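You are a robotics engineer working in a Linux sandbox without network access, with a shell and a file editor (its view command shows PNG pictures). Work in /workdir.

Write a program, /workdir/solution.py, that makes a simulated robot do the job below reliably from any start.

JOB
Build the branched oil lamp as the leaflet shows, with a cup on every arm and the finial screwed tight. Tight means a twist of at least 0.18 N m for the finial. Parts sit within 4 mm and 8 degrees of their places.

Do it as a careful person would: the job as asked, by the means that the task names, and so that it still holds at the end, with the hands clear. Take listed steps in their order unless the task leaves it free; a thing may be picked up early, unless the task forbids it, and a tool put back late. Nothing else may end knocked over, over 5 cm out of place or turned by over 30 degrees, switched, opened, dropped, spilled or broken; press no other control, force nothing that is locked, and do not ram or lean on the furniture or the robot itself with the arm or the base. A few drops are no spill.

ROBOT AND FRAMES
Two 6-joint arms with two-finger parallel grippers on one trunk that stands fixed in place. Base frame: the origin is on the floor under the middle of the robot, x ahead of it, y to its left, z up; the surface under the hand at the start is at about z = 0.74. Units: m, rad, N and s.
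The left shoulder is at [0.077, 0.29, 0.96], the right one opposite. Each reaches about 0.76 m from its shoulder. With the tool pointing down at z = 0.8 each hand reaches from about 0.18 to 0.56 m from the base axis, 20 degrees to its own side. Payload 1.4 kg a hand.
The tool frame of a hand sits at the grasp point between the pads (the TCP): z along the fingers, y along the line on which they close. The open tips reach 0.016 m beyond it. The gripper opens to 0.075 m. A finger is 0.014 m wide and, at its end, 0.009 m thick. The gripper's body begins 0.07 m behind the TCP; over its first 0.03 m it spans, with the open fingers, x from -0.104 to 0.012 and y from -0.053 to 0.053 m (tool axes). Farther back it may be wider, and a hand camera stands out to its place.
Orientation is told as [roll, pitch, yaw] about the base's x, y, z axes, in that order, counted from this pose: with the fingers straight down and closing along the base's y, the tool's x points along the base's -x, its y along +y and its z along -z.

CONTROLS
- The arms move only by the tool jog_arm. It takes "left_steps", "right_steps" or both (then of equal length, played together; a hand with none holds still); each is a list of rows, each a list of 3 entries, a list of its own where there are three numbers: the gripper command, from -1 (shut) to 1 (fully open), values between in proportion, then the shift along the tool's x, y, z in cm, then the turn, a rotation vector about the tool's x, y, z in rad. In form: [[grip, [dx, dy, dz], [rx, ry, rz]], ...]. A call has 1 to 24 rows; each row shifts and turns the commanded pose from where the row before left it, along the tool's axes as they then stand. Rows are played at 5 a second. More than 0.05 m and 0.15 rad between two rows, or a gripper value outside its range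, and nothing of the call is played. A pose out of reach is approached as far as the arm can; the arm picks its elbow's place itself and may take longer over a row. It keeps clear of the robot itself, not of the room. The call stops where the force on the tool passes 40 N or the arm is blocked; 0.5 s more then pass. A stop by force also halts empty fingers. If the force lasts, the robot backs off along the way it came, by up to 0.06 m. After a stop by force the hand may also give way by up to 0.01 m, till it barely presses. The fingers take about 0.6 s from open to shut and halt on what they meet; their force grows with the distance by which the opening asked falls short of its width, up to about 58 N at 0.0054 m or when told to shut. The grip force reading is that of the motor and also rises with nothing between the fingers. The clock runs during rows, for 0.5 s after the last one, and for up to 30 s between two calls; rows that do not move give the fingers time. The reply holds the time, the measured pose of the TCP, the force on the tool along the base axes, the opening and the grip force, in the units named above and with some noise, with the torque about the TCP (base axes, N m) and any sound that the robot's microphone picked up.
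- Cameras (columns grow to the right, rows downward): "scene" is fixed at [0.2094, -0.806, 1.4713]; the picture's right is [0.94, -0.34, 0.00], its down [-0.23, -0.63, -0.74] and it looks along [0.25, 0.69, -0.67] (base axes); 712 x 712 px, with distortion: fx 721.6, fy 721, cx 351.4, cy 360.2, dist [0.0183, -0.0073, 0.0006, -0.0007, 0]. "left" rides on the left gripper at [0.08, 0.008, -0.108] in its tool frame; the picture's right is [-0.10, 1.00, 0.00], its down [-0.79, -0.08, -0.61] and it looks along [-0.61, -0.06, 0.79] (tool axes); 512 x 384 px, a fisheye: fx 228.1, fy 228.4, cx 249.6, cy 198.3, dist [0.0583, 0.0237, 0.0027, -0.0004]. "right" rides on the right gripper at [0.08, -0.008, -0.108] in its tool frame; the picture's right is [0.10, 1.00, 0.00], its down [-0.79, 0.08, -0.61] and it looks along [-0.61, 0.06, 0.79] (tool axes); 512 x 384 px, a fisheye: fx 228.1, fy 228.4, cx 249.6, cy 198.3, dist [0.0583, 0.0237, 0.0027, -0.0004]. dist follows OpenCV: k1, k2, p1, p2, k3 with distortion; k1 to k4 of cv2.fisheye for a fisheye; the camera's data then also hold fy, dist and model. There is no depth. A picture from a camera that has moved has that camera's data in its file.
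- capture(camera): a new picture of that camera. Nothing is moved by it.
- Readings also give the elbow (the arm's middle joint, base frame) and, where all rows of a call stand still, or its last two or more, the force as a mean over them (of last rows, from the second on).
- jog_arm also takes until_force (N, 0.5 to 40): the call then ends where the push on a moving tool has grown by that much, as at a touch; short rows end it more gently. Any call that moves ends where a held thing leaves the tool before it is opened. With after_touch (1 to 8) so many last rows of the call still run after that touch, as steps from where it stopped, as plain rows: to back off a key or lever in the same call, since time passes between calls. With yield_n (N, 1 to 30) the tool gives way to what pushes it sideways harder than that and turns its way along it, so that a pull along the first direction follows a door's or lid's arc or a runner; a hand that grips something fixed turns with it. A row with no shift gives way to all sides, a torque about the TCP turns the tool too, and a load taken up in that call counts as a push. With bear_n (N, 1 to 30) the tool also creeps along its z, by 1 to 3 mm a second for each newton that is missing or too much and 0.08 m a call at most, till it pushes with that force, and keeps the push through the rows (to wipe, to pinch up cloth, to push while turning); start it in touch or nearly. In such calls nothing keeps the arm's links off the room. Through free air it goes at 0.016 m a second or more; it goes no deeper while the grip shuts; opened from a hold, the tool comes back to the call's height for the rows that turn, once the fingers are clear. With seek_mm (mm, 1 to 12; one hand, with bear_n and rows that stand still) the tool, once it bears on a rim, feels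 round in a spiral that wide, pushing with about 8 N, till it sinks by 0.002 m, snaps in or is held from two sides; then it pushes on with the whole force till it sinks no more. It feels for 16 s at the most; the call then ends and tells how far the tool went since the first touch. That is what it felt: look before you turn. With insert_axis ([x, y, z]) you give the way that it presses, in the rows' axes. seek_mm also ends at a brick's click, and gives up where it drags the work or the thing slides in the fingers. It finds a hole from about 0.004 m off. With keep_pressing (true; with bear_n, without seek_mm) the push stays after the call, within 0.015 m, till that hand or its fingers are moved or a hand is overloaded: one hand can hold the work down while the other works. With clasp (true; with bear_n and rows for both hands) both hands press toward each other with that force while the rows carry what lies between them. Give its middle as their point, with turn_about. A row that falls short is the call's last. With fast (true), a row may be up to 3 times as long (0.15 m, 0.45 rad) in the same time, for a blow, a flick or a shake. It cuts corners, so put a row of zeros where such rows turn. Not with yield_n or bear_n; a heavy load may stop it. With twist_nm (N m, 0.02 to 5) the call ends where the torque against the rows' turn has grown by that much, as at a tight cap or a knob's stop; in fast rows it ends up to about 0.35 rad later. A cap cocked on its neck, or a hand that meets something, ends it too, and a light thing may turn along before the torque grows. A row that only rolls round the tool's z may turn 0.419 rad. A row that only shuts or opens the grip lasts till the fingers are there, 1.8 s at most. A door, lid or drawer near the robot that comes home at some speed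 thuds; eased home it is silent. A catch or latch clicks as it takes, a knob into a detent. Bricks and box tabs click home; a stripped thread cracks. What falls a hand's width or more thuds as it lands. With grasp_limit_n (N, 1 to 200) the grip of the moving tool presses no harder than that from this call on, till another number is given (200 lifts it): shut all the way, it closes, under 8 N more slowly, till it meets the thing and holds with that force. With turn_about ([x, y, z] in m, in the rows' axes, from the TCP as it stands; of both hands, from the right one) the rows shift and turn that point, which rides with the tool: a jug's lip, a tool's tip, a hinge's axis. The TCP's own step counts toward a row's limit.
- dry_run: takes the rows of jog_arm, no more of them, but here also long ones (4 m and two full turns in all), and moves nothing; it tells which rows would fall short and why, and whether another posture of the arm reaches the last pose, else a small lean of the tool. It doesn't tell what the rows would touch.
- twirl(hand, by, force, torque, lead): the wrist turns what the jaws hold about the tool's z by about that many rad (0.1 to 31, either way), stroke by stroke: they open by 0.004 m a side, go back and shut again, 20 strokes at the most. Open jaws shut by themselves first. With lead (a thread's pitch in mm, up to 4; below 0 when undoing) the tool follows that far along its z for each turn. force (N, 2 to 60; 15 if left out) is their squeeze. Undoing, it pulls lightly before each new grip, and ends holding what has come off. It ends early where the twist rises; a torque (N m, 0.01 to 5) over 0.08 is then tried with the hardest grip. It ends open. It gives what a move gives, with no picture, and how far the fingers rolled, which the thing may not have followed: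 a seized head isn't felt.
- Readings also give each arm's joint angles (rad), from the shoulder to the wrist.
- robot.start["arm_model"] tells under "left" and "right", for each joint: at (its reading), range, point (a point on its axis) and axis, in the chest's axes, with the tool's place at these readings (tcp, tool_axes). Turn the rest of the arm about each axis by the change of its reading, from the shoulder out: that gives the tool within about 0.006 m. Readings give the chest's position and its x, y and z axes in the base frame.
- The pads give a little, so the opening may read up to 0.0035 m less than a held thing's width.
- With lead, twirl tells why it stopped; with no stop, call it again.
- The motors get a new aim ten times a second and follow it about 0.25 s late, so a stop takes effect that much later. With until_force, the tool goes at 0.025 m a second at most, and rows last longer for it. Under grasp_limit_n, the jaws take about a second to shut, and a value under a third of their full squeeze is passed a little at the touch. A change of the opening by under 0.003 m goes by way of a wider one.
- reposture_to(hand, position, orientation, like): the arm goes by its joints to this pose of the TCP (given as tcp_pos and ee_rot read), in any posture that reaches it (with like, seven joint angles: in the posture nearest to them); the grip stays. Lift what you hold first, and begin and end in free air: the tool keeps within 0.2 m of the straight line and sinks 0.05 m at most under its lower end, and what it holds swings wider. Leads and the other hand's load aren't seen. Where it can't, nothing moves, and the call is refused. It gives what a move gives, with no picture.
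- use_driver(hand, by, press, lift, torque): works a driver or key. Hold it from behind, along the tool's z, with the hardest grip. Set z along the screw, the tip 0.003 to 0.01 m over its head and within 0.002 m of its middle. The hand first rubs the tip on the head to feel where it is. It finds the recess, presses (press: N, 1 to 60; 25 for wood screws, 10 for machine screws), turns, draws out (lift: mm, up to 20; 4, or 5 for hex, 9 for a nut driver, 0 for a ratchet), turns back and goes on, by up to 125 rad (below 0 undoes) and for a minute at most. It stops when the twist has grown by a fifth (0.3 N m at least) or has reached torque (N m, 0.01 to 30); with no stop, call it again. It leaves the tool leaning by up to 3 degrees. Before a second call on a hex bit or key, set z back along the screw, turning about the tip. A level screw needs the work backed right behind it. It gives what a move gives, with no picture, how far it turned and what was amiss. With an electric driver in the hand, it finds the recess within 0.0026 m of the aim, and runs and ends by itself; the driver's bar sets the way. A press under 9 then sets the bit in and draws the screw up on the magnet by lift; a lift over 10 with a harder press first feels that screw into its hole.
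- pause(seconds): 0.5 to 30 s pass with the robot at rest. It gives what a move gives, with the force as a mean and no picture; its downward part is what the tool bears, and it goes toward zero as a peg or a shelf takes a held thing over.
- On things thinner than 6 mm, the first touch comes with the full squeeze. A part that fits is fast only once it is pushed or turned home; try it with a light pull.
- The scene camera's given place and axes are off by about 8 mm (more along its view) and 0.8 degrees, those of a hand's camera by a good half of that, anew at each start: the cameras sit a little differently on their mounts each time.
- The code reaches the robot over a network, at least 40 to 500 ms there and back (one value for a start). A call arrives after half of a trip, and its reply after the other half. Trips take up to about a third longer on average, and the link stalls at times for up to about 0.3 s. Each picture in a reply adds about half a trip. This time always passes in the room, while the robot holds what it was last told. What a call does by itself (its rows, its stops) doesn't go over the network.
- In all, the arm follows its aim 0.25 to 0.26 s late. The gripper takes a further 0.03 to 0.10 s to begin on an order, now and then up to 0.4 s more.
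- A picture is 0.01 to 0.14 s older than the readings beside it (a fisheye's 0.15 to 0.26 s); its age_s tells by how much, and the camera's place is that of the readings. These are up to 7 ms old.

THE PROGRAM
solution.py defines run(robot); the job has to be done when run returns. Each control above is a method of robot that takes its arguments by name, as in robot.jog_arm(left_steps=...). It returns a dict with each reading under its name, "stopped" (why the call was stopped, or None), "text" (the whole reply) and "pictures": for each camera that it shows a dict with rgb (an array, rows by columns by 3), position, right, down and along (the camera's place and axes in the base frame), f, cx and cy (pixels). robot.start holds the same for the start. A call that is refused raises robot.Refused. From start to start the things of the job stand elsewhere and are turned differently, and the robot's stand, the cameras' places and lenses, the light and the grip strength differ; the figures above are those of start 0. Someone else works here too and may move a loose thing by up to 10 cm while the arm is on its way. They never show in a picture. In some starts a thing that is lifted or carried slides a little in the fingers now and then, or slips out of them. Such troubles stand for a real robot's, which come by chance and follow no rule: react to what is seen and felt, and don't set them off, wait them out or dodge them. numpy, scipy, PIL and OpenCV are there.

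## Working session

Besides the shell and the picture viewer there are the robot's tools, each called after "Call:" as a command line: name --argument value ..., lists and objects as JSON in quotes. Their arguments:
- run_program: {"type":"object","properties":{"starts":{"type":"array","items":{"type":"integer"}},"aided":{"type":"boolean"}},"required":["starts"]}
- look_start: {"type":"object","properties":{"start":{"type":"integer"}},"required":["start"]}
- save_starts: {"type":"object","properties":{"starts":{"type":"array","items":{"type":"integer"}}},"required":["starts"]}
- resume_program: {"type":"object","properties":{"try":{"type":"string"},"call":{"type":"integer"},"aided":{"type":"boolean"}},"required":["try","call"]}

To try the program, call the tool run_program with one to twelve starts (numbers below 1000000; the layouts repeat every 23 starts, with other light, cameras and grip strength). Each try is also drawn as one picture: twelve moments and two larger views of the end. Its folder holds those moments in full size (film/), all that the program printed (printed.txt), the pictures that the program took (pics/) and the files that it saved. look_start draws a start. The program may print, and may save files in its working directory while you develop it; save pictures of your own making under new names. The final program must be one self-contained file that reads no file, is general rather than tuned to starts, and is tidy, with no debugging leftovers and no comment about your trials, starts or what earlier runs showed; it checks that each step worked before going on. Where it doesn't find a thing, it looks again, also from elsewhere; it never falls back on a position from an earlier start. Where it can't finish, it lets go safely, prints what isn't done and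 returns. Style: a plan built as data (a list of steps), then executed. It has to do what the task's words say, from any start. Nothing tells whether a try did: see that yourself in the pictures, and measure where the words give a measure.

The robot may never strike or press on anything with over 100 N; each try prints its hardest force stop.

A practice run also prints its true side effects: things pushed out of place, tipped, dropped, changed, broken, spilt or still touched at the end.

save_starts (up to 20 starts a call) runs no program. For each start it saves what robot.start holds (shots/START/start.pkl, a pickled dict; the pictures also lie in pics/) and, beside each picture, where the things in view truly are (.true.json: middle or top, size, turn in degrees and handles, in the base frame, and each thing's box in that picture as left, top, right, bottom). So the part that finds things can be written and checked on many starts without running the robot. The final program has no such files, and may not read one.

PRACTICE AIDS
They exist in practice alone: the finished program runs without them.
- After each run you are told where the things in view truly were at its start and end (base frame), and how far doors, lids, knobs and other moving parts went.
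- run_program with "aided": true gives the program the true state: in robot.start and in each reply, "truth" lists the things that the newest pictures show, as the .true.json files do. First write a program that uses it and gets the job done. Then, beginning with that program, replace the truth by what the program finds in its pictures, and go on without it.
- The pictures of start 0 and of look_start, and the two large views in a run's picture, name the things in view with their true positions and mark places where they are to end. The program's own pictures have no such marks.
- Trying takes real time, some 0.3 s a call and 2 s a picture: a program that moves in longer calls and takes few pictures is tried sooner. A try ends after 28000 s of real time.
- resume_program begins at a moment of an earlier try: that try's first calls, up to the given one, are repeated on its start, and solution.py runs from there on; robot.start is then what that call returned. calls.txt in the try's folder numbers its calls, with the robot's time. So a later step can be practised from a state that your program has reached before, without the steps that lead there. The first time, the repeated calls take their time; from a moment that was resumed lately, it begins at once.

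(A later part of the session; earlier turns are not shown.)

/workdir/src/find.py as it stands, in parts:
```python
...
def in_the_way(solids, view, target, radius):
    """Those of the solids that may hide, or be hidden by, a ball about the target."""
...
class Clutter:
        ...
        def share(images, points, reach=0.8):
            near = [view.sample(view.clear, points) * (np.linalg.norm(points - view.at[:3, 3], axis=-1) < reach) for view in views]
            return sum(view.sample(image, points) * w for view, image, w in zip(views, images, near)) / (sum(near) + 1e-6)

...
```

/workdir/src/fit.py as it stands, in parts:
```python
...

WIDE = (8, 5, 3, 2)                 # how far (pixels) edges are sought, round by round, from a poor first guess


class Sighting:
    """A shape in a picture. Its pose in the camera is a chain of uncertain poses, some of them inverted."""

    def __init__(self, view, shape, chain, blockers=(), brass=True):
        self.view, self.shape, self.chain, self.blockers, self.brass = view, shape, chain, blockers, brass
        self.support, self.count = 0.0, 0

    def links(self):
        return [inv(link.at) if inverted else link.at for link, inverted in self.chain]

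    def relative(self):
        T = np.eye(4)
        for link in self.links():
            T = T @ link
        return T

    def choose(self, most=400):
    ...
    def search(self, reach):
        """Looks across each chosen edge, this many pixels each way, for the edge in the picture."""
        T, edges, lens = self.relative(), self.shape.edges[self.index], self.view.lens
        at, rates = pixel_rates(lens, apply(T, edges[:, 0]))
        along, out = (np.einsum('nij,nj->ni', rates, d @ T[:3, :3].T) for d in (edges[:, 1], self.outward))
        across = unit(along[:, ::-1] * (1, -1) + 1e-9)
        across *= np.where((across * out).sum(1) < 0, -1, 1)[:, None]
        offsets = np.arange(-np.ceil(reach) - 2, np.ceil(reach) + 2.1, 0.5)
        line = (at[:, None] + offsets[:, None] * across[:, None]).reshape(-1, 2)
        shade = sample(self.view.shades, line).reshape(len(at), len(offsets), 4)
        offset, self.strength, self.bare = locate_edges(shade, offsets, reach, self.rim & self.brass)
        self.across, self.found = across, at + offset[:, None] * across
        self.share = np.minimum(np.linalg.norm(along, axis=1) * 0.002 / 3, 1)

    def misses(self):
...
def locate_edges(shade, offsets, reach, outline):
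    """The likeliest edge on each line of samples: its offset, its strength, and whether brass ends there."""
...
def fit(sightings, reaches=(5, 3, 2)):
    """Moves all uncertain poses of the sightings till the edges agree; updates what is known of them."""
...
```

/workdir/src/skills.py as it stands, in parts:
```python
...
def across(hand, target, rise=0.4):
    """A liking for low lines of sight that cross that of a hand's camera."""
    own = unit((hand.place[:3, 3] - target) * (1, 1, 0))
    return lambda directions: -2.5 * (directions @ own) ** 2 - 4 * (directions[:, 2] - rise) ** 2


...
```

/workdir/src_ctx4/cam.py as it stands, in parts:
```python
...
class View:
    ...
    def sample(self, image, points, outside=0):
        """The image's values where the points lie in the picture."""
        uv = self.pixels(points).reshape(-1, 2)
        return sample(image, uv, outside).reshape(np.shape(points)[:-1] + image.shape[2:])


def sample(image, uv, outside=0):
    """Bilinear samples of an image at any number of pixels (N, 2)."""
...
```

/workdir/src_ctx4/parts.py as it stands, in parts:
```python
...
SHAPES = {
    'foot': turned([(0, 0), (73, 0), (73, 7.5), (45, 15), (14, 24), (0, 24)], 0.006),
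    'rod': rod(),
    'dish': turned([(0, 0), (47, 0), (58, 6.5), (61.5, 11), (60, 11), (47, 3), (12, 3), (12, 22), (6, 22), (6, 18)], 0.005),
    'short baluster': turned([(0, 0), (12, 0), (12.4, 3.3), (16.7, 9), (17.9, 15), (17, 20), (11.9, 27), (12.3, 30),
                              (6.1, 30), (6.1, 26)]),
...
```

```bash
cd /workdir && sed -n 60,166p src/cam.py; sed -n 130,219p src/table.py; sed -n 1,110p src/find.py
```

```text
    return pose(u @ vt, picture['position'])


def pixel_rates(lens, X):
    """How the pixels of camera-frame points X move as the points do: (N, 2, 3)."""
    base = lens.project(X)
    return base, np.stack([(lens.project(X + 1e-6 * e) - base) * 1e6 for e in np.eye(3)], -1)


def point_rates(X):
    """How points X move under a small twist of their frame: (N, 3, 6)."""
    J = np.zeros((len(X), 3, 6))
    J[:, :, :3] = np.eye(3)
    J[:, :, 3:] = np.cross(np.eye(3)[None], X[:, None, :]).transpose(0, 2, 1)
    return J


def spread(millimetres, degrees, at=np.eye(4)):
    """Information matrix of a pose that is known to so many mm and degrees, in the frame in which it is given."""
    sigma = np.r_[np.broadcast_to(millimetres, 3) * 1e-3, np.radians(np.broadcast_to(degrees, 3))]
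    root = np.kron(np.eye(2), at[:3, :3])
    root[:3, 3:] = np.cross(at[:3, 3], at[:3, :3].T).T
    return root.T @ (root / sigma[:, None] ** 2)


def loosened(information, millimetres, degrees):
    return np.linalg.inv(np.linalg.inv(information) + np.linalg.inv(spread(millimetres, degrees)))


class Guess:
    """An uncertain pose."""

    def __init__(self, at, information):
        self.at, self.information = at, information


class View:
    """A picture with its camera's pose and what its colours show."""

    def __init__(self, picture, lens, camera, side):
        self.lens, self.at, self.side = lens, camera, side
        self.information = spread(15, 3)
        self.rgb = np.asarray(picture['rgb'])
        self.hidden = np.zeros(self.rgb.shape[:2], bool)
        self.tint = None
        self.marks = None

    @cached_property
    def clear(self):
        """One where the picture shows the room, away from its border and the gripper."""
        lit = cv2.morphologyEx((self.rgb.max(-1) > 12).astype(np.uint8), cv2.MORPH_CLOSE, np.ones((9, 9), np.uint8))
        return cv2.erode(lit * ~self.hidden, np.ones((5, 5), np.uint8), borderValue=0).astype(np.float32)

    @cached_property
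    def shades(self):
        """Red, green and blue from zero to one, and how much like brass each pixel is."""
        rgb = cv2.GaussianBlur(self.rgb.astype(np.float32), (0, 0), 0.5) / 255
        return np.dstack([rgb, self.brass])

    @cached_property
    def brass(self):
        red, yellow = self.ratios(0.5)
        return np.clip(yellow / 0.7, 0, 1)

    @cached_property
    def evidence(self):
        """From one where the picture shows brass to minus one where it shows something else; zero where it is blind."""
        yellow, green = self.ratios(0.5)[1], self.rgb[..., 1].copy()
        ground = cv2.morphologyEx(cv2.medianBlur(yellow, 5), cv2.MORPH_CLOSE, np.ones((9, 9)))
        ground = np.clip(cv2.morphologyEx(ground, cv2.MORPH_OPEN, np.ones((25, 25))), 0, 0.34)
        brass = np.clip((yellow - ground * np.clip((215.0 - green) / 30, 0, 1) - 0.1) / 0.25, 0, 1)
        glare = np.clip((green / (cv2.medianBlur(green, 31) + 1.0) - 1.2) / 0.2, 0, 1) * (yellow > -0.1)
        glare = np.maximum(glare, self.rgb[..., 0] > 252) * cv2.dilate(brass, np.ones((7, 7)))
        return ((2 * np.maximum(brass, 0.8 * glare) - 1) * self.clear).astype(np.float32)

    def ratios(self, blur=0.0):
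        """Log of red over green and of green over blue, counted from the table's colour."""
        rgb = self.rgb.astype(np.float32)
        light = np.log((cv2.GaussianBlur(rgb, (0, 0), blur) if blur else rgb) + 4)
        red, yellow = light[..., 0] - light[..., 1], light[..., 1] - light[..., 2]
        if self.tint is None:
            reddish = (red > 0.35) & (yellow < 0.3) & (rgb[..., 0] > 50)
            enough = reddish.sum() > 2000
            self.tint = (np.median(red[reddish]), np.median(yellow[reddish])) if enough else (0.5, 0.13)
        return red - self.tint[0], yellow - self.tint[1]

    def table(self):
        red, yellow = self.ratios(0.8)
        return (np.abs(red) < 0.15) & (np.abs(yellow) < 0.09) & (self.rgb[..., 0] > 45) & ~self.hidden

    def pixels(self, points):
        return self.lens.project(apply(inv(self.at), points))

    def sample(self, image, points, outside=0):
        """The image's values where the points lie in the picture."""
        uv = self.pixels(points).reshape(-1, 2)
        return sample(image, uv, outside).reshape(np.shape(points)[:-1] + image.shape[2:])


def sample(image, uv, outside=0):
    """Bilinear samples of an image at any number of pixels (N, 2)."""
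    n = len(uv)
    padded = np.zeros((-(-max(n, 1) // 1024) * 1024, 2), np.float32)
    padded[:n] = uv
    out = cv2.remap(image, padded.reshape(-1, 1024, 2), None, cv2.INTER_LINEAR,
                    borderMode=cv2.BORDER_CONSTANT, borderValue=outside)
    return out.reshape((-1,) + image.shape[2:])[:n]
               (4, 0.4, (0, 0, -0.03)), (5, 0.7, (-0.044, 0, -0.09)))


def gravity_torques(side, q):
    frames, s = link_frames(side, q), SIGN[side]
    axes = [-s * frames[0][..., :3, 2]] + [f[..., :3, 1] for f in frames[1:4]] + [s * frames[4][..., :3, 0]]
    torque = np.zeros(np.shape(q))
    for link, mass, centre in LINK_MASSES:
        at = frames[link][..., :3, :3] @ np.array(centre, float) + frames[link][..., :3, 3]
        for j in range(1, min(link, 4) + 1):
            arm = at - frames[j][..., :3, 3]
            torque[..., j] += 9.81 * mass * (arm[..., 0] * axes[j][..., 1] - arm[..., 1] * axes[j][..., 0])
    return torque


class Linkage:
    """The true pose of a hand and its camera, from the motors' readings.

    Its numbers: the joints' offsets, the lean of the arm's base, the camera's seat, and each joint's
    sag and play under weight."""
    DEG, MM = np.radians(1), 0.001
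    USUAL = np.r_[np.zeros(18), np.array([0, .04, .02, .2, .03, 0, 0, 0, 0, .2, .13, 0]) * DEG]
    DOUBT = np.r_[np.array([.5, .7, .7, 3, 1.5, 1.5]) * DEG, [3 * MM] * 3, np.array([.7, 1.2, .3]) * DEG,
                  [4 * MM] * 3, [.6 * DEG] * 3,
                  np.array([.001, .03, .05, .08, .06, .001, .001, .001, .001, .1, .07, .001]) * DEG]

    def __init__(self, side):
        self.side, self.numbers, self.sightings = side, self.USUAL.copy(), []

    def base(self, x):
        return shift(*shoulder(self.side)) @ twist(x[6:12]) @ shift(*-shoulder(self.side))

    def bend(self, q, x, torque=None):
        torque = gravity_torques(self.side, q) if torque is None else torque
        return x[:6] + x[18:24] * torque + x[24:] * np.tanh(torque / 0.15)

    def frames(self, q):
        base = self.base(self.numbers)
        return [base @ f for f in link_frames(self.side, q + self.bend(q, self.numbers))]

    def tool(self, q):
        return self.frames(q)[5]

    def joints(self, tool):
        """The readings at which the hand truly stands at this pose, and their room."""
        x = self.numbers
        q, room = inverse(self.side, inv(self.base(x)) @ tool)
        return q - self.bend(q, x), room

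    @property
    def mount(self):
        return MOUNT[self.side] @ twist(self.numbers[12:18])

    def misfit(self, x, cameras, q, torque):
        """How the cameras of the sightings differ from the model's, in units of its usual error."""
        model = self.base(x) @ forward(self.side, q + self.bend(q, x, torque)) @ MOUNT[self.side] @ twist(x[12:18])
        turn = Rotation.from_matrix(cameras[:, :3, :3] @ np.swapaxes(model[:, :3, :3], 1, 2)).as_rotvec()
        return np.c_[(cameras[:, :3, 3] - model[:, :3, 3]) / 0.0005, turn / 0.0015].ravel()

    def record(self):
        q = np.array([v.q for v in self.sightings])
        return np.array([v.at for v in self.sightings]), q, gravity_torques(self.side, q)

    def believable(self):
        """Drops the sightings that the model is far from explaining, and gives the rest."""
        if self.sightings:
            worst = np.abs(self.misfit(self.numbers, *self.record())).reshape(-1, 6).max(1)
            self.sightings = [view for view, miss in zip(self.sightings, worst) if miss < 15]
        return self.sightings


def calibrate(linkages):
    """Fits the linkages to their sightings, and shifts, turns and scales the sightings to suit."""
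    records, middle = [k.record() for k in linkages], np.array([0.45, 0, TABLE])

    def regauged(cameras, g):
        out = cameras.copy()
        out[:, :3, 3] = (out[:, :3, 3] - middle) * (1 + 0.03 * g[3])
        return pose(spin(2, 0.05 * g[2]), middle + [0.03 * g[0], 0.03 * g[1], 0]) @ out

    def misfit(y):
        return np.concatenate([k.misfit(k.USUAL + x * k.DOUBT, regauged(r[0], y), *r[1:])
                               for k, r, x in zip(linkages, records, y[4:].reshape(len(linkages), -1))] + [y])

    y = least_squares(misfit, np.zeros(4 + len(linkages) * len(Linkage.USUAL)),
                      loss='soft_l1', f_scale=2.0, max_nfev=25).x
    for k, r, x in zip(linkages, records, y[4:].reshape(len(linkages), -1)):
        k.numbers = k.USUAL + x * k.DOUBT
        for view, camera in zip(k.sightings, regauged(r[0], y)):
            view.at = camera


# ---------------------------------------------------------------- finding parts in pictures

STANDING = spread((2, 2, 0.2), (0.1, 0.1, 3))


class Thing(Guess):
    """A part of the lamp. Its pose counts from its host: the part it sits on, a hand's camera, or else the room."""

    def __init__(self, kind, at):
        super().__init__(at, spread(5, 12))
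        self.kind, self.shape, self.likeness = kind, SHAPES[kind], 0.0
        self.host, self.guests, self.seat, self.doubt = None, [], None, spread(2, 3)
        rise = self.middle[2] - self.shape.middle[2] - TABLE
        self.standing = 'arm' not in kind and at[2, 2] > 0.9 and abs(rise) < 0.007
        if self.standing:
            self.at = pose(swing(at[:3, 2], EZ) @ at[:3, :3], self.middle - (self.shape.middle[2] + rise) * EZ)
            self.information, self.doubt = spread((5, 5, 0.3), (0.2, 0.2, 15)), STANDING

    def put(self, host, place, doubt):
        """Gives the thing a new host, and a doubt that each later fit of its pose begins with."""
        if self.host:
            self.host.guests.remove(self)
        self.host, self.at, self.doubt = host, inv(host.place) @ place if host else place, doubt
        if host:
            host.guests.append(self)

    @property
    def place(self):
        return self.host.place @ self.at if self.host else self.at

    @property
    def chain(self):
        return (self.host.chain if self.host else []) + [(self, False)]

    @property
    def family(self):
        return [self] + [thing for guest in self.guests for thing in guest.family]

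    @property
    def middle(self):
        return apply(self.place, self.shape.middle)

    @property
    def solid(self):
        return self.shape, self.place


def lattice(low, high, size):
    return np.stack(np.meshgrid(*(np.arange(a, b, size, dtype=np.float32) for a, b in zip(low, high)), indexing='ij'), -1)


def in_the_way(solids, view, target, radius):
    """Those of the solids that may hide, or be hidden by, a ball about the target."""
    eye = view.at[:3, 3]
    rays = np.array([apply(at, shape.middle) for shape, at in solids] + [target]) - eye
    size = np.arcsin(np.minimum(np.r_[[shape.radius for shape, _ in solids], radius] / np.linalg.norm(rays, axis=1), 1))
    apart = np.arccos(np.clip(unit(rays) @ unit(rays[-1]), -1, 1))
    return [solid for solid, near in zip(solids, apart < size + size[-1]) if near]


def silhouette(view, shape, at):
    """A window of the picture about the shape, and the pixels in it that the shape covers."""
    uv, size = view.pixels(apply(at, shape.skin)), (view.lens.width, view.lens.height)
    (left, top), (right, bottom) = np.clip([uv.min(0) - 6, uv.max(0) + 7], 0, size).astype(int)
    window, back = np.s_[top:bottom, left:right], inv(at) @ view.at
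    rays, covered = view.lens.grid[window], np.zeros((bottom - top, right - left), np.uint8)
    if covered.size:
        cv2.fillConvexPoly(covered, cv2.convexHull((uv - (left, top)).round().astype(np.int32)), 1)
        covered = cv2.dilate(covered, np.ones((3, 3), np.uint8))
        covered[covered > 0] = shape.hides(apply(back, 2 * rays[covered > 0]), back[:3, 3])
    return window, covered


def widened(image, pixels):
    return cv2.dilate(image, cv2.getStructuringElement(cv2.MORPH_ELLIPSE, (2 * pixels + 1,) * 2))


def showing(views, thing, most=7):
    """Those of the views that show a thing best."""
    points = apply(thing.place, thing.shape.probes[0])
    worth = np.array([v.sample(v.clear, points).mean() ** 2 / np.linalg.norm(v.at[:3, 3] - thing.middle) for v in views])
    return [views[k] for k in np.argsort(-worth)[:most] if worth[k] > 1.2]


def sightings_of(thing, views, solids, fixed=False):
    """Sightings whose fit leaves the views where they are; if fixed, also the thing's hosts."""
    chain = [(Guess(thing.host.place, spread(0.3, 0.1)), False), (thing, False)] if fixed and thing.host else thing.chain
    return [Sighting(v, thing.shape, [(Guess(v.at, v.information), True)] + chain,
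                     in_the_way(solids, v, thing.middle, thing.shape.radius), thing.kind != 'rod') for v in views]


def likeness(sightings, taken=None):
    """How well fitted sightings show their shape: new brass inside its outline, none round it, and its edges."""
    inside, around, edges = np.zeros((3, 2))
    for s in sightings:
        if s.count:
            T, lens = s.relative(), s.view.lens
            at, across = lens.project(apply(T, s.shape.edges[s.index[s.rim], 0])), s.across[s.rim]
            size = lens.f[0] / np.linalg.norm(apply(T, s.shape.middle))
            inner, outer = at - max(0.0022 * size, 1.2) * across, at + max(0.003 * size, 3) * across
            weight = s.share[s.rim] * ~s.shape.hides(apply(inv(T), 2 * lens.rays(outer)), inv(T)[:3, 3], 0.001)
            free = [1 - sample(taken[s.view], uv) if taken else 1 for uv in (inner, outer)]
            inside += (weight * free[0]) @ sample(s.view.evidence, inner), (weight * (1 + free[0]) / 2).sum()
            around += (weight * free[1]) @ np.maximum(sample(s.view.evidence, outer), 0), (weight * free[1]).sum()
            edges += s.support * s.share.sum(), s.share.sum()
    inside, around, edges = (total / (weight + 3) for total, weight in (inside, around, edges))
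    return ((1 + inside) / 2 - around) * np.sqrt(edges)
```

```bash
cd /workdir && cat exp/dbg.py exp/e10.py; cat t21.py; cat ck.py ov.py lg.sh; ls runs | tail -20
```

```text
import pickle, time, io, os, sys, traceback, builtins
np.set_printoptions(precision=2,suppress=True,linewidth=170)
U=np.array([1000]*3+[57.3]*3)
class Counting:
    def __init__(s,robot,n=0): s._r,s.n,s.start,s.Refused,s.last=robot,n,robot.start,robot.Refused,robot.start; s.wait=0; s.t=0
    def __getattr__(s,name):
        f=getattr(s._r,name)
        def call(**k):
            t=time.time(); s.n+=1; s.last=f(**k); s.wait+=time.time()-t; s.t=s.last.get('t',s.t)
            if s.last.get('truth'): s.truth=s.last['truth']
            if s.last.get('stopped'): log('   STOP',name,s.last['stopped'][:70])
            return s.last
        return call
R=None; LOGF=open('log.txt','w'); T0=time.time()
def log(*a): builtins.print('%d|%.0f'%(R.n,R.t),*a,file=LOGF,flush=True)
def statics():
    d={('shape',k):v for k,v in SHAPES.items()}; d['robot',]=R
    d.update({('class',k):v for k,v in globals().items() if isinstance(v,type) and v.__module__==Thing.__module__})
    return d
def checkpoint(name,obj):
    ids={id(v):k for k,v in statics().items()}
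    class P(pickle.Pickler):
        def persistent_id(s,o): return ids.get(id(o))
    for h in obj[0].hands:
        h.reply=None
        if h.view:
            for k in ('clear','shades','brass','evidence'): h.view.__dict__.pop(k,None)
        h.lens._grid=None
    import gzip
    with gzip.open(f'ck_{name}.pkl','wb',1) as f: P(f).dump((R.n,obj))
    log('checkpoint',name,'real %.0f wait %.0f cpu %.0f'%(time.time()-T0,R.wait,time.process_time()))
def restore(path):
    d=statics()
    class Un(pickle.Unpickler):
        def persistent_load(s,k): return d[k]
    import gzip
    R.n,obj=Un(gzip.open(path,'rb')).load()
    for h in obj[0].hands:
        pass
    return obj
def overlay(s,px=256,half=None):
    T=s.relative(); c=apply(T,s.shape.middle); half=half or min(max(s.shape.radius*1.2,0.03),0.07)
    if s.shape is SHAPES['rod']: c,half=apply(T,np.array([0,0,0.19])),0.04
    z=unit(c); y=unit(EY-z*(z@EY)); x=np.cross(y,z)
    u,w=np.meshgrid(*[np.linspace(-half,half,px)]*2)
    im=cv2.remap(s.view.rgb,s.view.lens.project(c+u[...,None]*x+w[...,None]*y).astype(np.float32),None,cv2.INTER_CUBIC)
    if s.count:
        d=apply(T,s.shape.edges[s.index,0]); d=d*(np.linalg.norm(c)/(d@z))[:,None]
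        for a,b in ((np.c_[d@x,d@y]+half)*(px-1)/2/half).round().astype(int):
            if 0<=a<px and 0<=b<px: im[b,a]=(0,255,0)
    return im
def snap(seen,tag=''):
    ims=[overlay(s) for S in seen.values() for s in S if s.count]
    if ims:
        im=np.hstack(ims[:6]).copy(); cv2.putText(im,f'{R.n} {tag}',(3,14),0,0.45,(0,255,255),1); os.makedirs('ov',exist_ok=True); cv2.imwrite(f'ov/{R.n:04d}{tag}.jpg',im[...,::-1])
_refit=Bench.refit
def refit(self,things,views,*a,**k):
    before={t:t.place for t in things}; seen=_refit(self,things,views,*a,**k)
    log('  fit',' | '.join('%s %s l=%.2f s=%s'%(t.kind,(np.r_[t.middle-apply(before[t],t.shape.middle),rotvec(t.place[:3,:3]@before[t][:3,:3].T)]*U).round(1),likeness(S),','.join('%.2f/%d'%(s.support,s.count) for s in S)) for t,S in seen.items()),'loc',[int(v.marks is not None) for v in views])
    snap(seen); return seen
Bench.refit=refit
def tool_pose(pitch=0,yaw=0,p=(0,0,0),roll=0):
    return pose(spin(2,np.radians(yaw))@spin(1,-np.radians(pitch))@spin(0,np.radians(roll))@DOWN,p)
def truth(name): return [(t['centre'],t['yaw'],t['tilt']) for t in getattr(R,'truth',[]) if name in t['name']]
def said(r): return [l for l in r['text'].split('\n') if not l.startswith(('left_','right_','chest','truth','t:'))]
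MOVES=[]
_play=Hand.play
def play(self,aims,rest=0,**o):
    q0,c0=self.q,inverse(self.side,self.command)[0]; r=_play(self,aims,rest,**o)
    MOVES.append(dict(n=R.n,side=self.side,c0=c0,q0=q0,c=inverse(self.side,self.command)[0],q=self.q,rows=len(aims),rest=rest,o=o,stop=r,load=self.load and self.load.kind,F=self.force))
    if 'bear_n' in o: log('   bear',said(self.reply))
    return r
Hand.play=play
_settle=Hand.settle; _glide=Hand.glide; SET=[]
def settle(self,tool,*a,**k):
    SET[:]=[0]
    try: _settle(self,tool,*a,**k)
    finally: log('   settle',*SET[1:]); SET[:]=[]
def glide(self,tool,*a,**k):
    r=_glide(self,tool,*a,**k); e=((self.tool[:3,3]-tool[:3,3])*1e3).round(1)
    if SET: SET.append(e)
    else: log('   glide',e,'F',self.force.round(0),'w %.1f'%(self.width*1e3))
    return r
Hand.settle,Hand.glide=settle,glide
VIEWS=[]; _look=Eyes.look
def look(self,hand):
    v=_look(self,hand); model=hand.linkage.tool(hand.q)@hand.linkage.mount
    v.n=R.n; VIEWS.append(dict(n=R.n,side=hand.side,q=hand.q,load=hand.load and hand.load.kind,model=model,at=v.at,info=v.information,loc=v.marks is not None and len(v.marks[0])))
    os.makedirs('views',exist_ok=True); cv2.imwrite(f'views/{R.n:04d}.png',np.dstack([v.rgb[...,::-1],255-v.hidden.astype(np.uint8)]))
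    return v
Eyes.look=look
GAUGE=[]
def gauge(bench):
    A,B=[],[]
    for t in R.start['truth'] if 'truth' in R.start else []:
        c=np.array(t['centre']); near=[x for x in bench.things if x.standing and x.kind.split()[-1] in t['name'] and np.linalg.norm(x.middle[:2]-c[:2])<0.035]
        if near: A.append(c[:2]); B.append(near[0].middle[:2])
    if len(A)>3: GAUGE[:]=[cv2.estimateAffinePartial2D(np.array(A),np.array(B),method=cv2.LMEDS)[0]]
def true_off(thing):
    c=[np.r_[GAUGE[0]@np.r_[t['centre'][:2],1],t['centre'][2]] for t in getattr(R,'truth',[]) if GAUGE and thing.kind.split()[-1] in t['name']]
    return min([((thing.middle-p)*1e3).round(1) for p in c],key=lambda d:np.linalg.norm(d[:2]),default=None)
def run(robot):
    global R
    R=Counting(robot)
    try: main(R)
    except Exception: log(traceback.format_exc()); builtins.print('EXC',traceback.format_exc()[-300:])
    pickle.dump(MOVES,open('moves.pkl','wb')); pickle.dump(VIEWS,open('views.pkl','wb'))
    log('end real %.0f wait %.0f cpu %.0f'%(time.time()-T0,R.wait,time.process_time()))
def print(*a): log('PRINT',*a); builtins.print(R.n,*a)
def traced(name):
    f=globals()[name]
    def g(*a,**k):
        t=time.process_time()
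        d=[x.side if isinstance(x,Hand) else '%s%s'%(x.kind,(x.middle*1e3).round()) if isinstance(x,Thing) else '%s %s pivot %.2f drop %.3f tilt %.0f'%(x.hand.side,x.kind,x.pivot,x.drop,np.degrees(np.arccos(-x.aim(0)[2,2] if x.hand.load else 1))) if isinstance(x,Mount) else 'grasp pinch %s z %s d %.1f'%((x.pinch*1e3).round(),x.tools[:3,2],x.depth*1e3) if isinstance(x,Grasps) else '' for x in a]
        if not name.startswith('plan'): log(' >',name,*[x for x in d if x])
        r=f(*a,**k)
        if name.startswith('plan'): log(' ',name,*[x for x in d if x],'cpu %.1f'%(time.process_time()-t),len(r) if isinstance(r,list) else r is not None)
        return r
    globals()[name]=g
for name in 'pick put_down slide hand_over seat plan_direct plan_pass plan_stagings plan_slides'.split(): traced(name)
_search=Bench.search
def search(self,views,low,high):
    old=list(self.things); _search(self,views,low,high)
    log(' search',len(views),'found',[(t.kind,(t.middle*1e3).round().tolist(),round(float(t.likeness),2)) for t in self.things if t not in old][:3],'missing',{k:v for k,v in self.missing().items() if v})
Bench.search=search
def logged(bench,name,step):
    def g(*a):
        n=R.n; log('==',name)
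        try: step(*a)
        except Trouble:
            if R.n>n and len(CK)<4: CK.append(1); checkpoint(str(R.n),(bench,))
            raise
        if R.n>n:
            log('   done real %.0f cpu %.0f'%(time.time()-T0,time.process_time()))
            if not CK and step is find_parts: CK.append(1); gauge(bench); checkpoint('boot',(bench,))
            if bench.lamp: log('   true off',[(t.kind,true_off(t)) for t in bench.lamp.family if t.kind=='foot' or t.kind in name])
    return g
CK=[]; SETBACKS=3
def main(robot):
    bench=Bench(robot)
    undone=carry_out(bench,[(n,logged(bench,n,s),a) for n,s,a in PLAN])
    print('undone',undone[:1],len(undone))
exec(open('/workdir/dev.py').read())
def jac(side,q):
    T=forward(side,q); J=[]
    for j in range(6):
        U_=forward(side,q+1e-6*np.eye(6)[j]); J.append(np.r_[U_[:3,3]-T[:3,3],rotvec(U_[:3,:3]@T[:3,:3].T)]*1e6)
    return np.array(J).T
D=pickle.load(open('runs/020_start26/D.pkl','rb')); d=[];t=[];t2=[]
for e in D:
    J=jac('right',e['q']); d.append(e['c']-e['q']); t.append(J.T@np.r_[e['F'],e['M']]); t2.append(J[:3].T@e['F']+J[3:].T@np.cross(forward('right',e['q'])[:3,2]*0.016,e['F']))
    if e['tag'][0] in (0,2): print(e['tag'],((forward('right',e['c'])-forward('right',e['q']))[:3,3]*1e3).round(1),e['F'].round(1),e['M'],np.degrees(d[-1]).round(2),t2[-1].round(2))
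d,t,t2=map(np.array,(d,t,t2))
for T in (t,t2):
    print('K',np.array([1/np.polyfit(T[:,j],d[:,j],1)[0] for j in range(6)]).round(1),np.array([np.polyfit(d[:,j],T[:,j],1)[0] for j in range(6)]).round(1),'corr',np.array([np.corrcoef(d[:,j],T[:,j])[0,1] for j in range(6)]).round(2))
exec(open('/workdir/dev.py').read())
import glob
_cwd=os.getcwd(); os.makedirs('/workdir/runs/tmp',exist_ok=True); os.chdir('/workdir/runs/tmp')
exec(open('/workdir/exp/dbg.py').read()); LOGF=sys.stdout
class _R: n=0; t=0; wait=0
R=_R()
def load(run,name):
    d=statics()
    class Un(pickle.Unpickler):
        def persistent_load(s,k): return d[k]
    import gzip
    R.n,obj=Un(gzip.open(glob.glob(f'/workdir/runs/{run}*/ck_{name}.pkl')[0],'rb')).load(); return obj
def draw(view,things,c,half=0.04,px=500,hide=False):
    c=apply(inv(view.at),c); z=unit(c); y=unit(EY-z*(z@EY)); x=np.cross(y,z)
    u,w=np.meshgrid(*[np.linspace(-half,half,px)]*2)
    im=cv2.remap(view.rgb,view.lens.project(c+u[...,None]*x+w[...,None]*y).astype(np.float32),None,cv2.INTER_CUBIC)
    for (shape,at),col in zip(things,[(0,255,0),(0,255,255),(255,0,255),(255,255,255)]*9):
        T=inv(view.at)@at; eye=inv(T)[:3,3]; e=shape.edges
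        facing=np.einsum('nki,ni->nk',e[:,2:],unit(eye-e[:,0])); k=(facing[:,0]*facing[:,1]<0)|(shape.sharp&(facing.min(1)>0.2))
        d=apply(T,e[k,0]); d=d*(np.linalg.norm(c)/(d@z))[:,None]
        for a,b in ((np.c_[d@x,d@y]+half)*(px-1)/2/half).round().astype(int):
            if 0<=a<px-1 and 0<=b<px-1: im[b:b+2,a:a+2]=col
    return im
import sys,glob,cv2,numpy as np
d=sys.argv[1]; d=glob.glob(f'runs/{d}*')[0]
fs=[f for p in sys.argv[2:] for f in sorted(glob.glob(f'{d}/ov/{p}.jpg'))]
ims=[cv2.imread(f) for f in fs]; W=1536; rows=[];cur=[]
for im in ims:
    if sum(i.shape[1] for i in cur)+im.shape[1]>W: rows.append(cur);cur=[]
    cur.append(im)
rows.append(cur); w=max(sum(i.shape[1] for i in r) for r in rows)
cv2.imwrite('v/m.png',np.vstack([np.pad(np.hstack(r),((0,0),(0,w-sum(i.shape[1] for i in r)),(0,0))) for r in rows]))
#!/bin/bash
# lg.sh RUN from to [grep -v pattern]
awk -F'|' -v a=$2 -v b=$3 '$1+0>=a && $1+0<=b' /workdir/runs/$1*/log.txt | grep -v "== \|checkpoint\|done real" | grep -v "${4:-zzzz}" | cut -c1-${W:-210}
009_start42
009_start43
009_start44
009_start45
009_start50
010_start26
011_start26
012_start26
013_start26
014_start26
015_start26
016_start27
017_start26
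017_start27
018_start26
019_start24
019_start26
020_start26
mock
tmp
```

```bash
cd /workdir
cat exp/e11.py | head -70; W=190 ./lg.sh 019_start26 0 400 "settle\|glide" | head -90; ls runs/019_start26 runs/019_start26/views | tr '\n' ' '
```

```text
_line_up=line_up; DONE=set()
def line_up(bench,way):
    r=_line_up(bench,way); h=way.hand; thing=h.load; top=lead(way.kind)
    if way.kind in ('cross hub','long arm','cup') and way.kind not in DONE:
        DONE.add(way.kind)
        for mode in ('seek','spiral'):
            for dx,dy in ((0,0),(2,0),(-2,0),(0,2),(0,-2),(2.5,-2.5)):
                d=np.array([dx,dy,0])/1e3
                h.settle(moved(way.aim(top+0.003),d),0.001); t=R.t
                if mode=='seek': h.play([],2,bear_n=8,seek_mm=5,insert_axis=(-h.tool[2,:3]).tolist())
                else:
                    a=np.arange(40)*0.8; r_=np.interp(np.arange(40),[0,3,28,34,39],[0,0.001,0.005,0.005,0])
                    h.follow([moved(way.aim(top-0.006*min(1,(k+1)/4)),d+r_[k]*np.array([np.cos(a[k]),np.sin(a[k]),0])) for k in range(40)])
                log('RES',way.kind,mode,dx,dy,(h.tool-way.aim(top))[:3,3]*1e3,'dt %.0f'%(R.t-t),h.force)
                h.glide(moved(h.tool,(way.aim(top+0.012)-h.tool)[2,3]*EZ),0.005)
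                check_hold(bench,h)
        r=_line_up(bench,way)
    return r
62|162  search 24 found [('straight hub', [599.0, -478.0, 749.0], 0.95), ('cross hub', [464.0, -577.0, 749.0], 0.91), ('cup', [385.0, 60.0, 754.0], 0.9)] missing {}
62|162    true off [('foot', array([  1.4,  -0.5, -97. ]))]
62|162   plan_slides left cpu 0.5 16
62|162   plan_slides right cpu 1.0 40
62|162  > slide right grasp pinch [ 0.  0. 50.] z [-0.8  0.  -0.6] d 7.1
66|200   fit foot [ 0.  0.  0. -0. -0. -0.] l=0.66 s=0.71/109 loc [1]
66|200   fit foot [-0.5 -0.1  0.1  0.   0.   6.4] l=0.64 s=0.75/108 | rod [-0.5 -0.2  0.1  0.1  0.   6.4] l=-0.07 s=0.60/149 loc [1]
68|205   fit foot [ 0.2 -0.4 -0.   0.   0.   0. ] l=0.56 s=0.68/91 loc [1]
68|205   fit foot [-0.5  0.2 -0.1 -0.  -0.1 -1.4] l=0.60 s=0.71/91 | rod [-0.9  0.3 -0.1 -0.  -0.1 -1.4] l=0.05 s=0.43/147 loc [1]
70|210   width 10.8 of 8.0
71|213   slid [ 31.03 -16.75   0.35] [ 7.3 -3.9 -2. ]
72|216   slid [-6.35 14.22  1.48] [ 8.8  4.6 -5.2]
83|238    true off [('foot', array([  0.8,  -0.9, -96.9]))]
83|238   plan_direct right dish[ 574. -307.  751.] cpu 1.1 43
83|238   plan_direct left dish[ 574. -307.  751.] cpu 0.3 0
83|238  > pick right dish[ 574. -307.  751.] grasp pinch [ 0.  0. 16.] z [-0.2  -0.25 -0.95] d 10.8
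87|248   fit dish [ 0.2 -0.  -0.1 -0.   0.   0.1] l=0.90 s=0.96/357 loc [1]
90|256   fit dish [ 0.1 -0.  -0.1 -0.  -0.   0.1] l=0.93 s=0.92/356 loc [1]
92|262   width 23.3 of 24.0
94|264   fit dish [-0.  -0.1 -0.   0.   0.  -0. ] l=0.96 s=0.98/273 loc [1]
94|264   plan_direct right dish[ 571. -307.  784.] cpu 0.3 50
94|264  > seat right dish pivot -0.69 drop 0.000 tilt 19
97|272   fit dish [-0.  0. -0.  0. -0.  0.] l=0.80 s=0.82/273 loc [1]
97|272   fit dish [ 0. -0. -0. -0.  0.  0.] l=0.80 s=0.83/273 | rod [-0.6  0.3  0.  -0.   0.  -0.6] l=-0.22 s=0.90/112 loc [1]
97|272   off [ 2.73  0.67 21.66  0.06 -1.09  0.66]
100|280   fit dish [ 0.1  0.   0.   0.  -0.   0. ] l=0.77 s=0.84/273 | rod [-0.2  0.4 -0.  -0.  -0.  -1. ] l=-0.07 s=0.72/102 loc [1]
100|280   off [-0.52  0.62  5.42  0.03 -0.01  1.11]
107|300   fit dish [ 0.  -0.8 -0.2  0.  -0.2 -0.1] l=0.64 s=0.71/232 loc [1]
108|307    STOP jog_arm stopped in row 13 (right hand): the force on the tool changed by as mu
108|307   end [ 2.8   1.18  0.95  0.17 -1.06 -0.63]
111|310   fit dish [ 0.3 -0.   0.4 -0.1  0.1 -0.8] l=0.30 s=0.63/314 loc [0]
111|310   sits [-0.17 -0.05  0.91 -0.03  0.71 -1.67]
111|310    true off [('foot', array([  0.3,  -0.4, -96.9])), ('dish', array([ 0.1, -1.3,  1. ]))]
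111|310   plan_direct right short baluster[ 576. -187.  755.] cpu 1.0 103
111|310   plan_direct left short baluster[ 576. -187.  755.] cpu 0.2 0
111|310  > pick right short baluster[ 576. -187.  755.] grasp pinch [ 0.  0. 15.] z [-0.06  0.22 -0.97] d 6.9
115|320   fit short baluster [ 0.  -0.  -0.  -0.  -0.   0.1] l=0.91 s=0.93/133 loc [1]
119|332   fit short baluster [ 0.1 -0.  -0.1 -0.  -0.  -0.1] l=0.90 s=0.89/143 loc [1]
121|338   width 34.2 of 35.8
123|340   fit short baluster [ 0.1 -0.1 -0.2  0.  -0.  -0. ] l=0.90 s=0.91/95 loc [1]
123|340   plan_direct right short baluster[ 573. -189.  789.] cpu 0.3 37
123|340  > seat right short baluster pivot -0.82 drop 0.000 tilt 14
126|348   fit short baluster [ 0.1  0.1 -0.   0.  -0.1  0. ] l=0.63 s=0.67/96 loc [1]
126|348   fit short baluster [-0.  -0.1  0.  -0.1 -0.   0. ] l=0.63 s=0.68/96 | rod [-0.2  0.7 -0.  -0.   0.  -1.9] l=-0.01 s=0.81/216 loc [1]
126|348   off [ 2.89  3.07 24.95 -0.71 -0.09  2.04]
129|356   fit short baluster [-0.1  0.  -0.   0.2 -0.   0. ] l=0.63 s=0.71/96 | rod [ 0.3  0.4  0.  -0.   0.  -0.3] l=-0.16 s=0.83/192 loc [1]
129|356   off [-0.2  -0.31  3.9  -0.15  0.15  0.47]
136|376   fit short baluster [ 0.6  0.2  0.1  0.9 -0.3 -0.2] l=0.17 s=0.57/63 loc [1]
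137|381    STOP jog_arm stopped in row 11 (right hand): the force on the tool changed by as mu
137|381   end [ 0.46 -2.75  6.58  0.7   0.47 -0.37]
140|384   fit short baluster [-0.3  0.5 -0.1 -0.6  0.3  0.2] l=0.41 s=0.69/92 loc [1]
140|384   sits [-0.5  -0.05 -0.11 -1.3  -0.98  0.34]
140|384    true off [('foot', array([  0. ,   1. , -96.9])), ('short baluster', array([-0.7,  2.6, -0. ]))]
140|384   plan_direct right cross hub[ 464. -577.  749.] cpu 0.8 47
140|384   plan_direct left cross hub[ 464. -577.  749.] cpu 0.2 0
140|384  > pick right cross hub[ 464. -577.  749.] grasp pinch [ 0.  0. 10.] z [-0.42  0.   -0.91] d 11.4
144|397   fit cross hub [ 0.2 -0.1  0.  -0.  -0.  -0.2] l=0.75 s=0.64/153 loc [1]
146|401   fit cross hub [ 0.  -0.   0.1  0.  -0.   0.1] l=0.78 s=0.76/183 loc [1]
148|407   width 58.0 of 58.2
150|409   fit cross hub [ 0.1 -0.1 -0.3  0.2 -0.  -0.2] l=0.86 s=0.81/125 loc [1]
150|409   plan_direct right cross hub[ 458. -576.  778.] cpu 0.3 157
150|409  > seat right cross hub pivot -0.00 drop 0.012 tilt 25
153|417   fit cross hub [-0.1 -0.1 -0.4  0.   0.   0.1] l=0.48 s=0.75/133 loc [1]
153|417   fit cross hub [-0.  -0.  -0.1 -0.  -0.  -0. ] l=0.49 s=0.77/136 | rod [0. 0. 0. 0. 0. 0.] l=0.00 s=0.00/0 loc [1]
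153|417   off [ 6.   -2.63 14.34 -1.38 -0.79  0.85]
156|425   fit cross hub [ 0.   0.  -0.   0.2  0.   0. ] l=0.48 s=0.74/141 | rod [0. 0. 0. 0. 0. 0.] l=0.00 s=0.00/0 loc [1]
156|425   off [-0.37 -0.03  4.84 -0.16  0.51 -0.  ]
159|451    bear ["right joints allow a turn about the tool's z of: [0.175, -4.014]", 'the right tool went since the first touch: [-0.0019, 0.0055, -0.0001]']
159|451 RES cross hub seek 0 0 [-1.56  7.31 -4.15] dt 18 [ 0.31 -2.2   8.44]
161|452   fit cross hub [ 0.   0.1  0.1 -0.7 -0.2  0. ] l=0.41 s=0.86/130 loc [1]
165|476    STOP jog_arm stopped in row 2 (right hand): it sank and bears again, or is held fro
165|476    bear ["right joints allow a turn about the tool's z of: [0.175, -4.014]", 'the right tool went since the first touch: [0.002, -0.0016, -0.0364]', 'stopped in row 2 (right hand): i
165|476 RES cross hub seek 2 0 [  1.39  -1.44 -34.62] dt 11 [0.54 0.96 7.78]
167|478   fit cross hub [ 0.1 -0.3 -0.7 -2.1 -0.3 -0.2] l=0.44 s=0.83/131 loc [1]
171|508    bear ["right joints allow a turn about the tool's z of: [0.175, -4.014]", 'the right tool went since the first touch: [0.0008, -0.0018, 0.0003]']
171|508 RES cross hub seek -2 0 [-1.12  1.96 -4.38] dt 18 [ 0.09 -2.33  8.24]
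173|509   fit cross hub [-0.   0.1  0.3  0.2 -0.  -0. ] l=0.44 s=0.85/129 loc [1]
177|538    bear ["right joints allow a turn about the tool's z of: [0.175, -4.014]", 'the right tool went since the first touch: [-0.0022, 0.0039, 0.0004]']
177|538 RES cross hub seek 0 2 [-4.67  7.45 -1.17] dt 17 [-1.25 -0.88  9.21]
179|540   fit cross hub [ 0.  -0.1 -0.2 -0.1 -0.1  0. ] l=0.37 s=0.79/130 loc [1]
183|567    STOP jog_arm stopped in row 2 (right hand): it sank and bears again, or is held fro
183|567    bear ["right joints allow a turn about the tool's z of: [0.175, -4.014]", 'the right tool went since the first touch: [0.0012, 0.0077, -0.0143]', 'stopped in row 2 (right hand): i
183|567 RES cross hub seek 0 -2 [  1.48  -3.25 -13.03] dt 15 [ 1.11 -0.71  7.55]
185|569   fit cross hub [-0.   0.   0.2  0.2 -0.1 -0. ] l=0.49 s=0.83/129 loc [1]
189|592    bear ["right joints allow a turn about the tool's z of: [0.175, -4.014]", 'the right tool went since the first touch: [0.0001, 0.0, -0.0328]']
189|592 RES cross hub seek 2.5 -2.5 [  2.91  -2.52 -77.77] dt 12 [-0.51 -2.02  2.78]
191|597   fit cross hub [-0.  -0.1 -0.4  0.2  0.1  0. ] l=0.58 s=0.82/142 loc [1]
196|618 RES cross hub spiral 0 0 [ 0.13  3.2  -2.14] dt 9 [-3.  -0.7 -2.1]
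198|619   fit cross hub [-0.  -0.  -0.1  0.1 -0.   0. ] l=0.47 s=0.79/143 loc [1]
202|636 RES cross hub spiral 2 0 [ 1.29  1.2  -1.83] dt 9 [ 2.7  0.4 -0.3]
runs/019_start26: calls.txt ck_238.pkl ck_264.pkl ck_308.pkl ck_boot.pkl film film.png log.txt moves.pkl ov pics printed.txt solution.py views views.pkl  runs/019_start26/views: 0066.png 0068.png 0078.png 0081.png 0083.png 0087.png 0090.png 0094.png 0097.png 0100.png 0107.png 0111.png 0115.png 0119.png 0123.png 0126.png 0129.png 0136.png 0140.png 0144.png 0146.png 0150.png 0153.png 0156.png 0161.png 0167.png 0173.png 0179.png 0185.png 0191.png 0198.png 0204.png 0210.png 0215.png 0220.png 0227.png 0229.png 0231.png 0233.png 0240.png 0244.png 0247.png 0255.png 0258.png 0261.png 0264.png 0266.png 0268.png 0271.png 0276.png 0279.png 0281.png 0285.png 0287.png 0292.png 0295.png 0299.png 0301.png 0303.png 0313.png 0318.png 
```

```bash
cd /workdir && python3 - <<'E'
import cv2,numpy as np
ims=[cv2.imread(f'runs/019_start26/views/{n:04d}.png') for n in (78,81,100,140,156,173)]
cv2.imwrite('v/m.png',np.vstack([np.hstack(ims[:3]),np.hstack(ims[3:])]))
E
```

```text
(no output)
```

View /workdir/v/m.png

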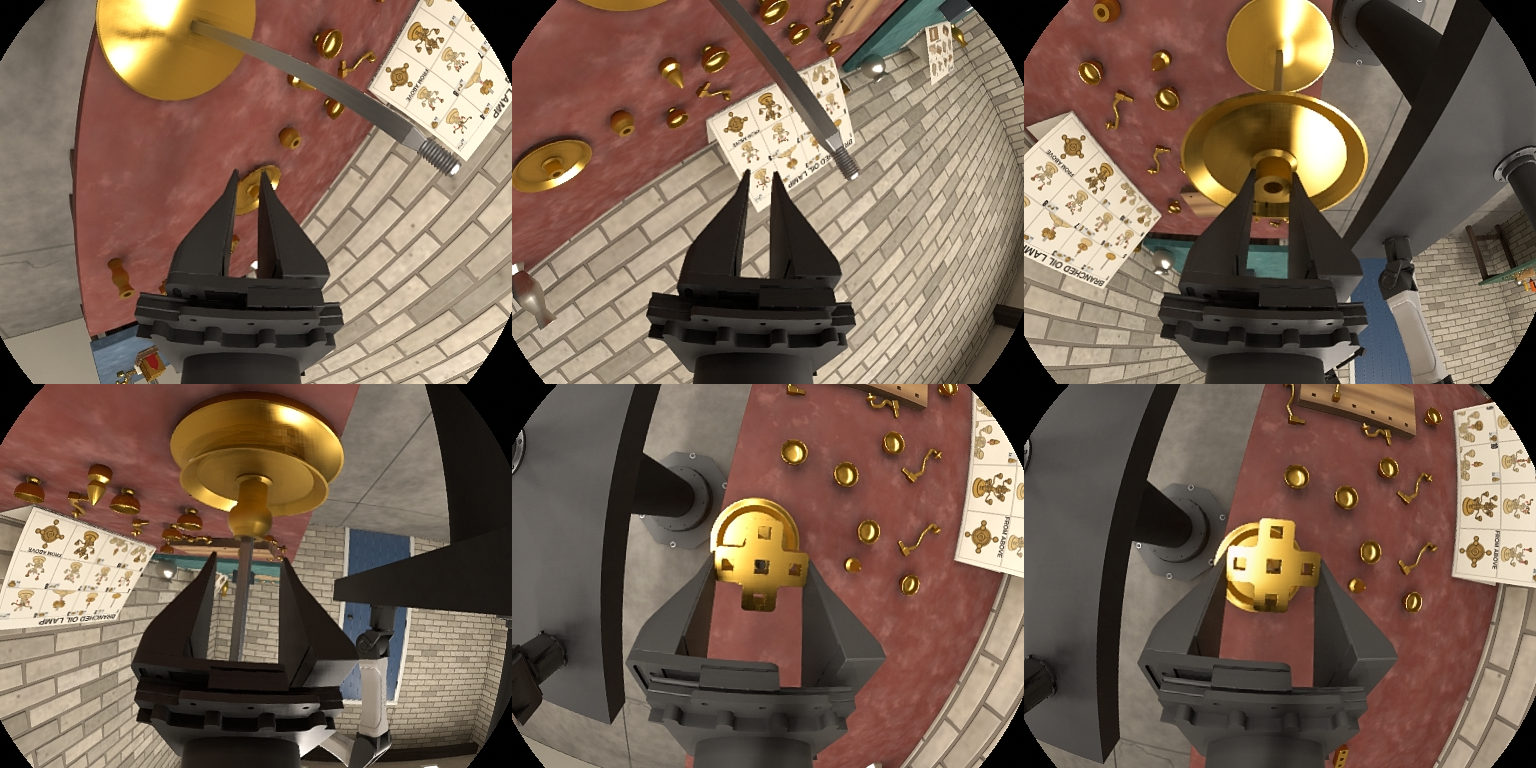

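```bash
cd /workdir && cp -r src src_ctx7 && python3 - <<'E'
import re
def sub(path,old,new,count=1):
    s=open(path).read(); assert old in s,(path,old[:60]); open(path,'w').write(s.replace(old,new,count))
# ---- fit: sweep and focus
sub('src/fit.py','''WIDE = (8, 5, 3, 2)                 # how far (pixels) edges are sought, round by round, from a poor first guess
''','''WIDE = (12, 5, 3, 2)                # how far (pixels) edges are sought, round by round, from a poor first guess
''')
sub('src/fit.py','''    """A shape in a picture. Its pose in the camera is a chain of uncertain poses, some of them inverted."""

    def __init__(self, view, shape, chain, blockers=(), brass=True):
        self.view, self.shape, self.chain, self.blockers, self.brass = view, shape, chain, blockers, brass
        self.support, self.count = 0.0, 0
''','''    """A shape in a picture. Its pose in the camera is a chain of uncertain poses, some of them inverted.

    Given a focus, a point of the shape, the edges near it count most."""

    def __init__(self, view, shape, chain, blockers=(), focus=None):
        self.view, self.shape, self.chain, self.blockers, self.focus = view, shape, chain, blockers, focus
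        self.support, self.count = 0.0, 0
''')
sub('src/fit.py','''        offsets = np.arange(-np.ceil(reach) - 2, np.ceil(reach) + 2.1, 0.5)
        line = (at[:, None] + offsets[:, None] * across[:, None]).reshape(-1, 2)
        shade = sample(self.view.shades, line).reshape(len(at), len(offsets), 4)
        offset, self.strength, self.bare = locate_edges(shade, offsets, reach, self.rim & self.brass)
        self.across, self.found = across, at + offset[:, None] * across
        self.share = np.minimum(np.linalg.norm(along, axis=1) * 0.002 / 3, 1)
''','''        self.across, self.share = across, np.minimum(np.linalg.norm(along, axis=1) * 0.002 / 3, 1)
        if self.focus is not None:
            self.share /= 1 + (np.linalg.norm(edges[:, 0] - self.focus, axis=1) / 0.04) ** 2
        outline = self.rim & (self.shape is not SHAPES['rod'])
        if reach > 8:
            at, reach = at + self.sweep(at, reach, outline), 4
        offsets = np.arange(-np.ceil(reach) - 2, np.ceil(reach) + 2.1, 0.5)
        line = (at[:, None] + offsets[:, None] * across[:, None]).reshape(-1, 2)
        shade = sample(self.view.shades, line).reshape(len(at), len(offsets), 4)
        offset, self.strength, self.bare = locate_edges(shade, offsets, reach, outline)
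        self.found = at + offset[:, None] * across

    def sweep(self, at, reach, outline):
        """The shift (pixels) that lays all the edges at once best on those of the picture."""
        shifts = np.mgrid[-reach:reach + 1, -reach:reach + 1].reshape(2, -1).T
        inner, outer = (sample(self.view.shades, (at + side * self.across + shifts[:, None]).reshape(-1, 2)) for side in (-1, 1))
        rise = (inner - outer).reshape(len(shifts), len(at), 4)
        score = np.minimum(np.linalg.norm(rise[..., :3], axis=-1) / 0.15, 1) + outline * rise[..., 3]
        return shifts[np.argmax(score @ self.share / (self.share.sum() + 3) - 0.15 * (shifts ** 2).sum(1) / reach ** 2)]
''')
sub('src/find.py',''',
                     in_the_way(solids, v, thing.middle, thing.shape.radius), thing.kind != 'rod') for v in views]''',''',
                     in_the_way(solids, v, thing.middle, thing.shape.radius)) for v in views]''')
E
grep -n "WIDE\|Sighting(" src/*.py | grep -v "^src/fit"
```

```text
src/bench.py:136:            fit(sightings, WIDE)
src/bench.py:149:            seen[thing] = [Sighting(view, thing.shape, [(view, True)] + thing.chain,
src/bench.py:166:            fit(sightings, WIDE)
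src/find.py:90:    return [Sighting(v, thing.shape, [(Guess(v.at, v.information), True)] + chain,
src/find.py:201:        fit(sightings, (12,) + WIDE if kind in ('foot', 'dish') else WIDE[1:])
src/find.py:300:        sightings = [Sighting(view, shape, [(Guess(view.at, view.information), True), (rack, False)], brass=False)
src/find.py:302:        fit(sightings, (12,) + WIDE)
```

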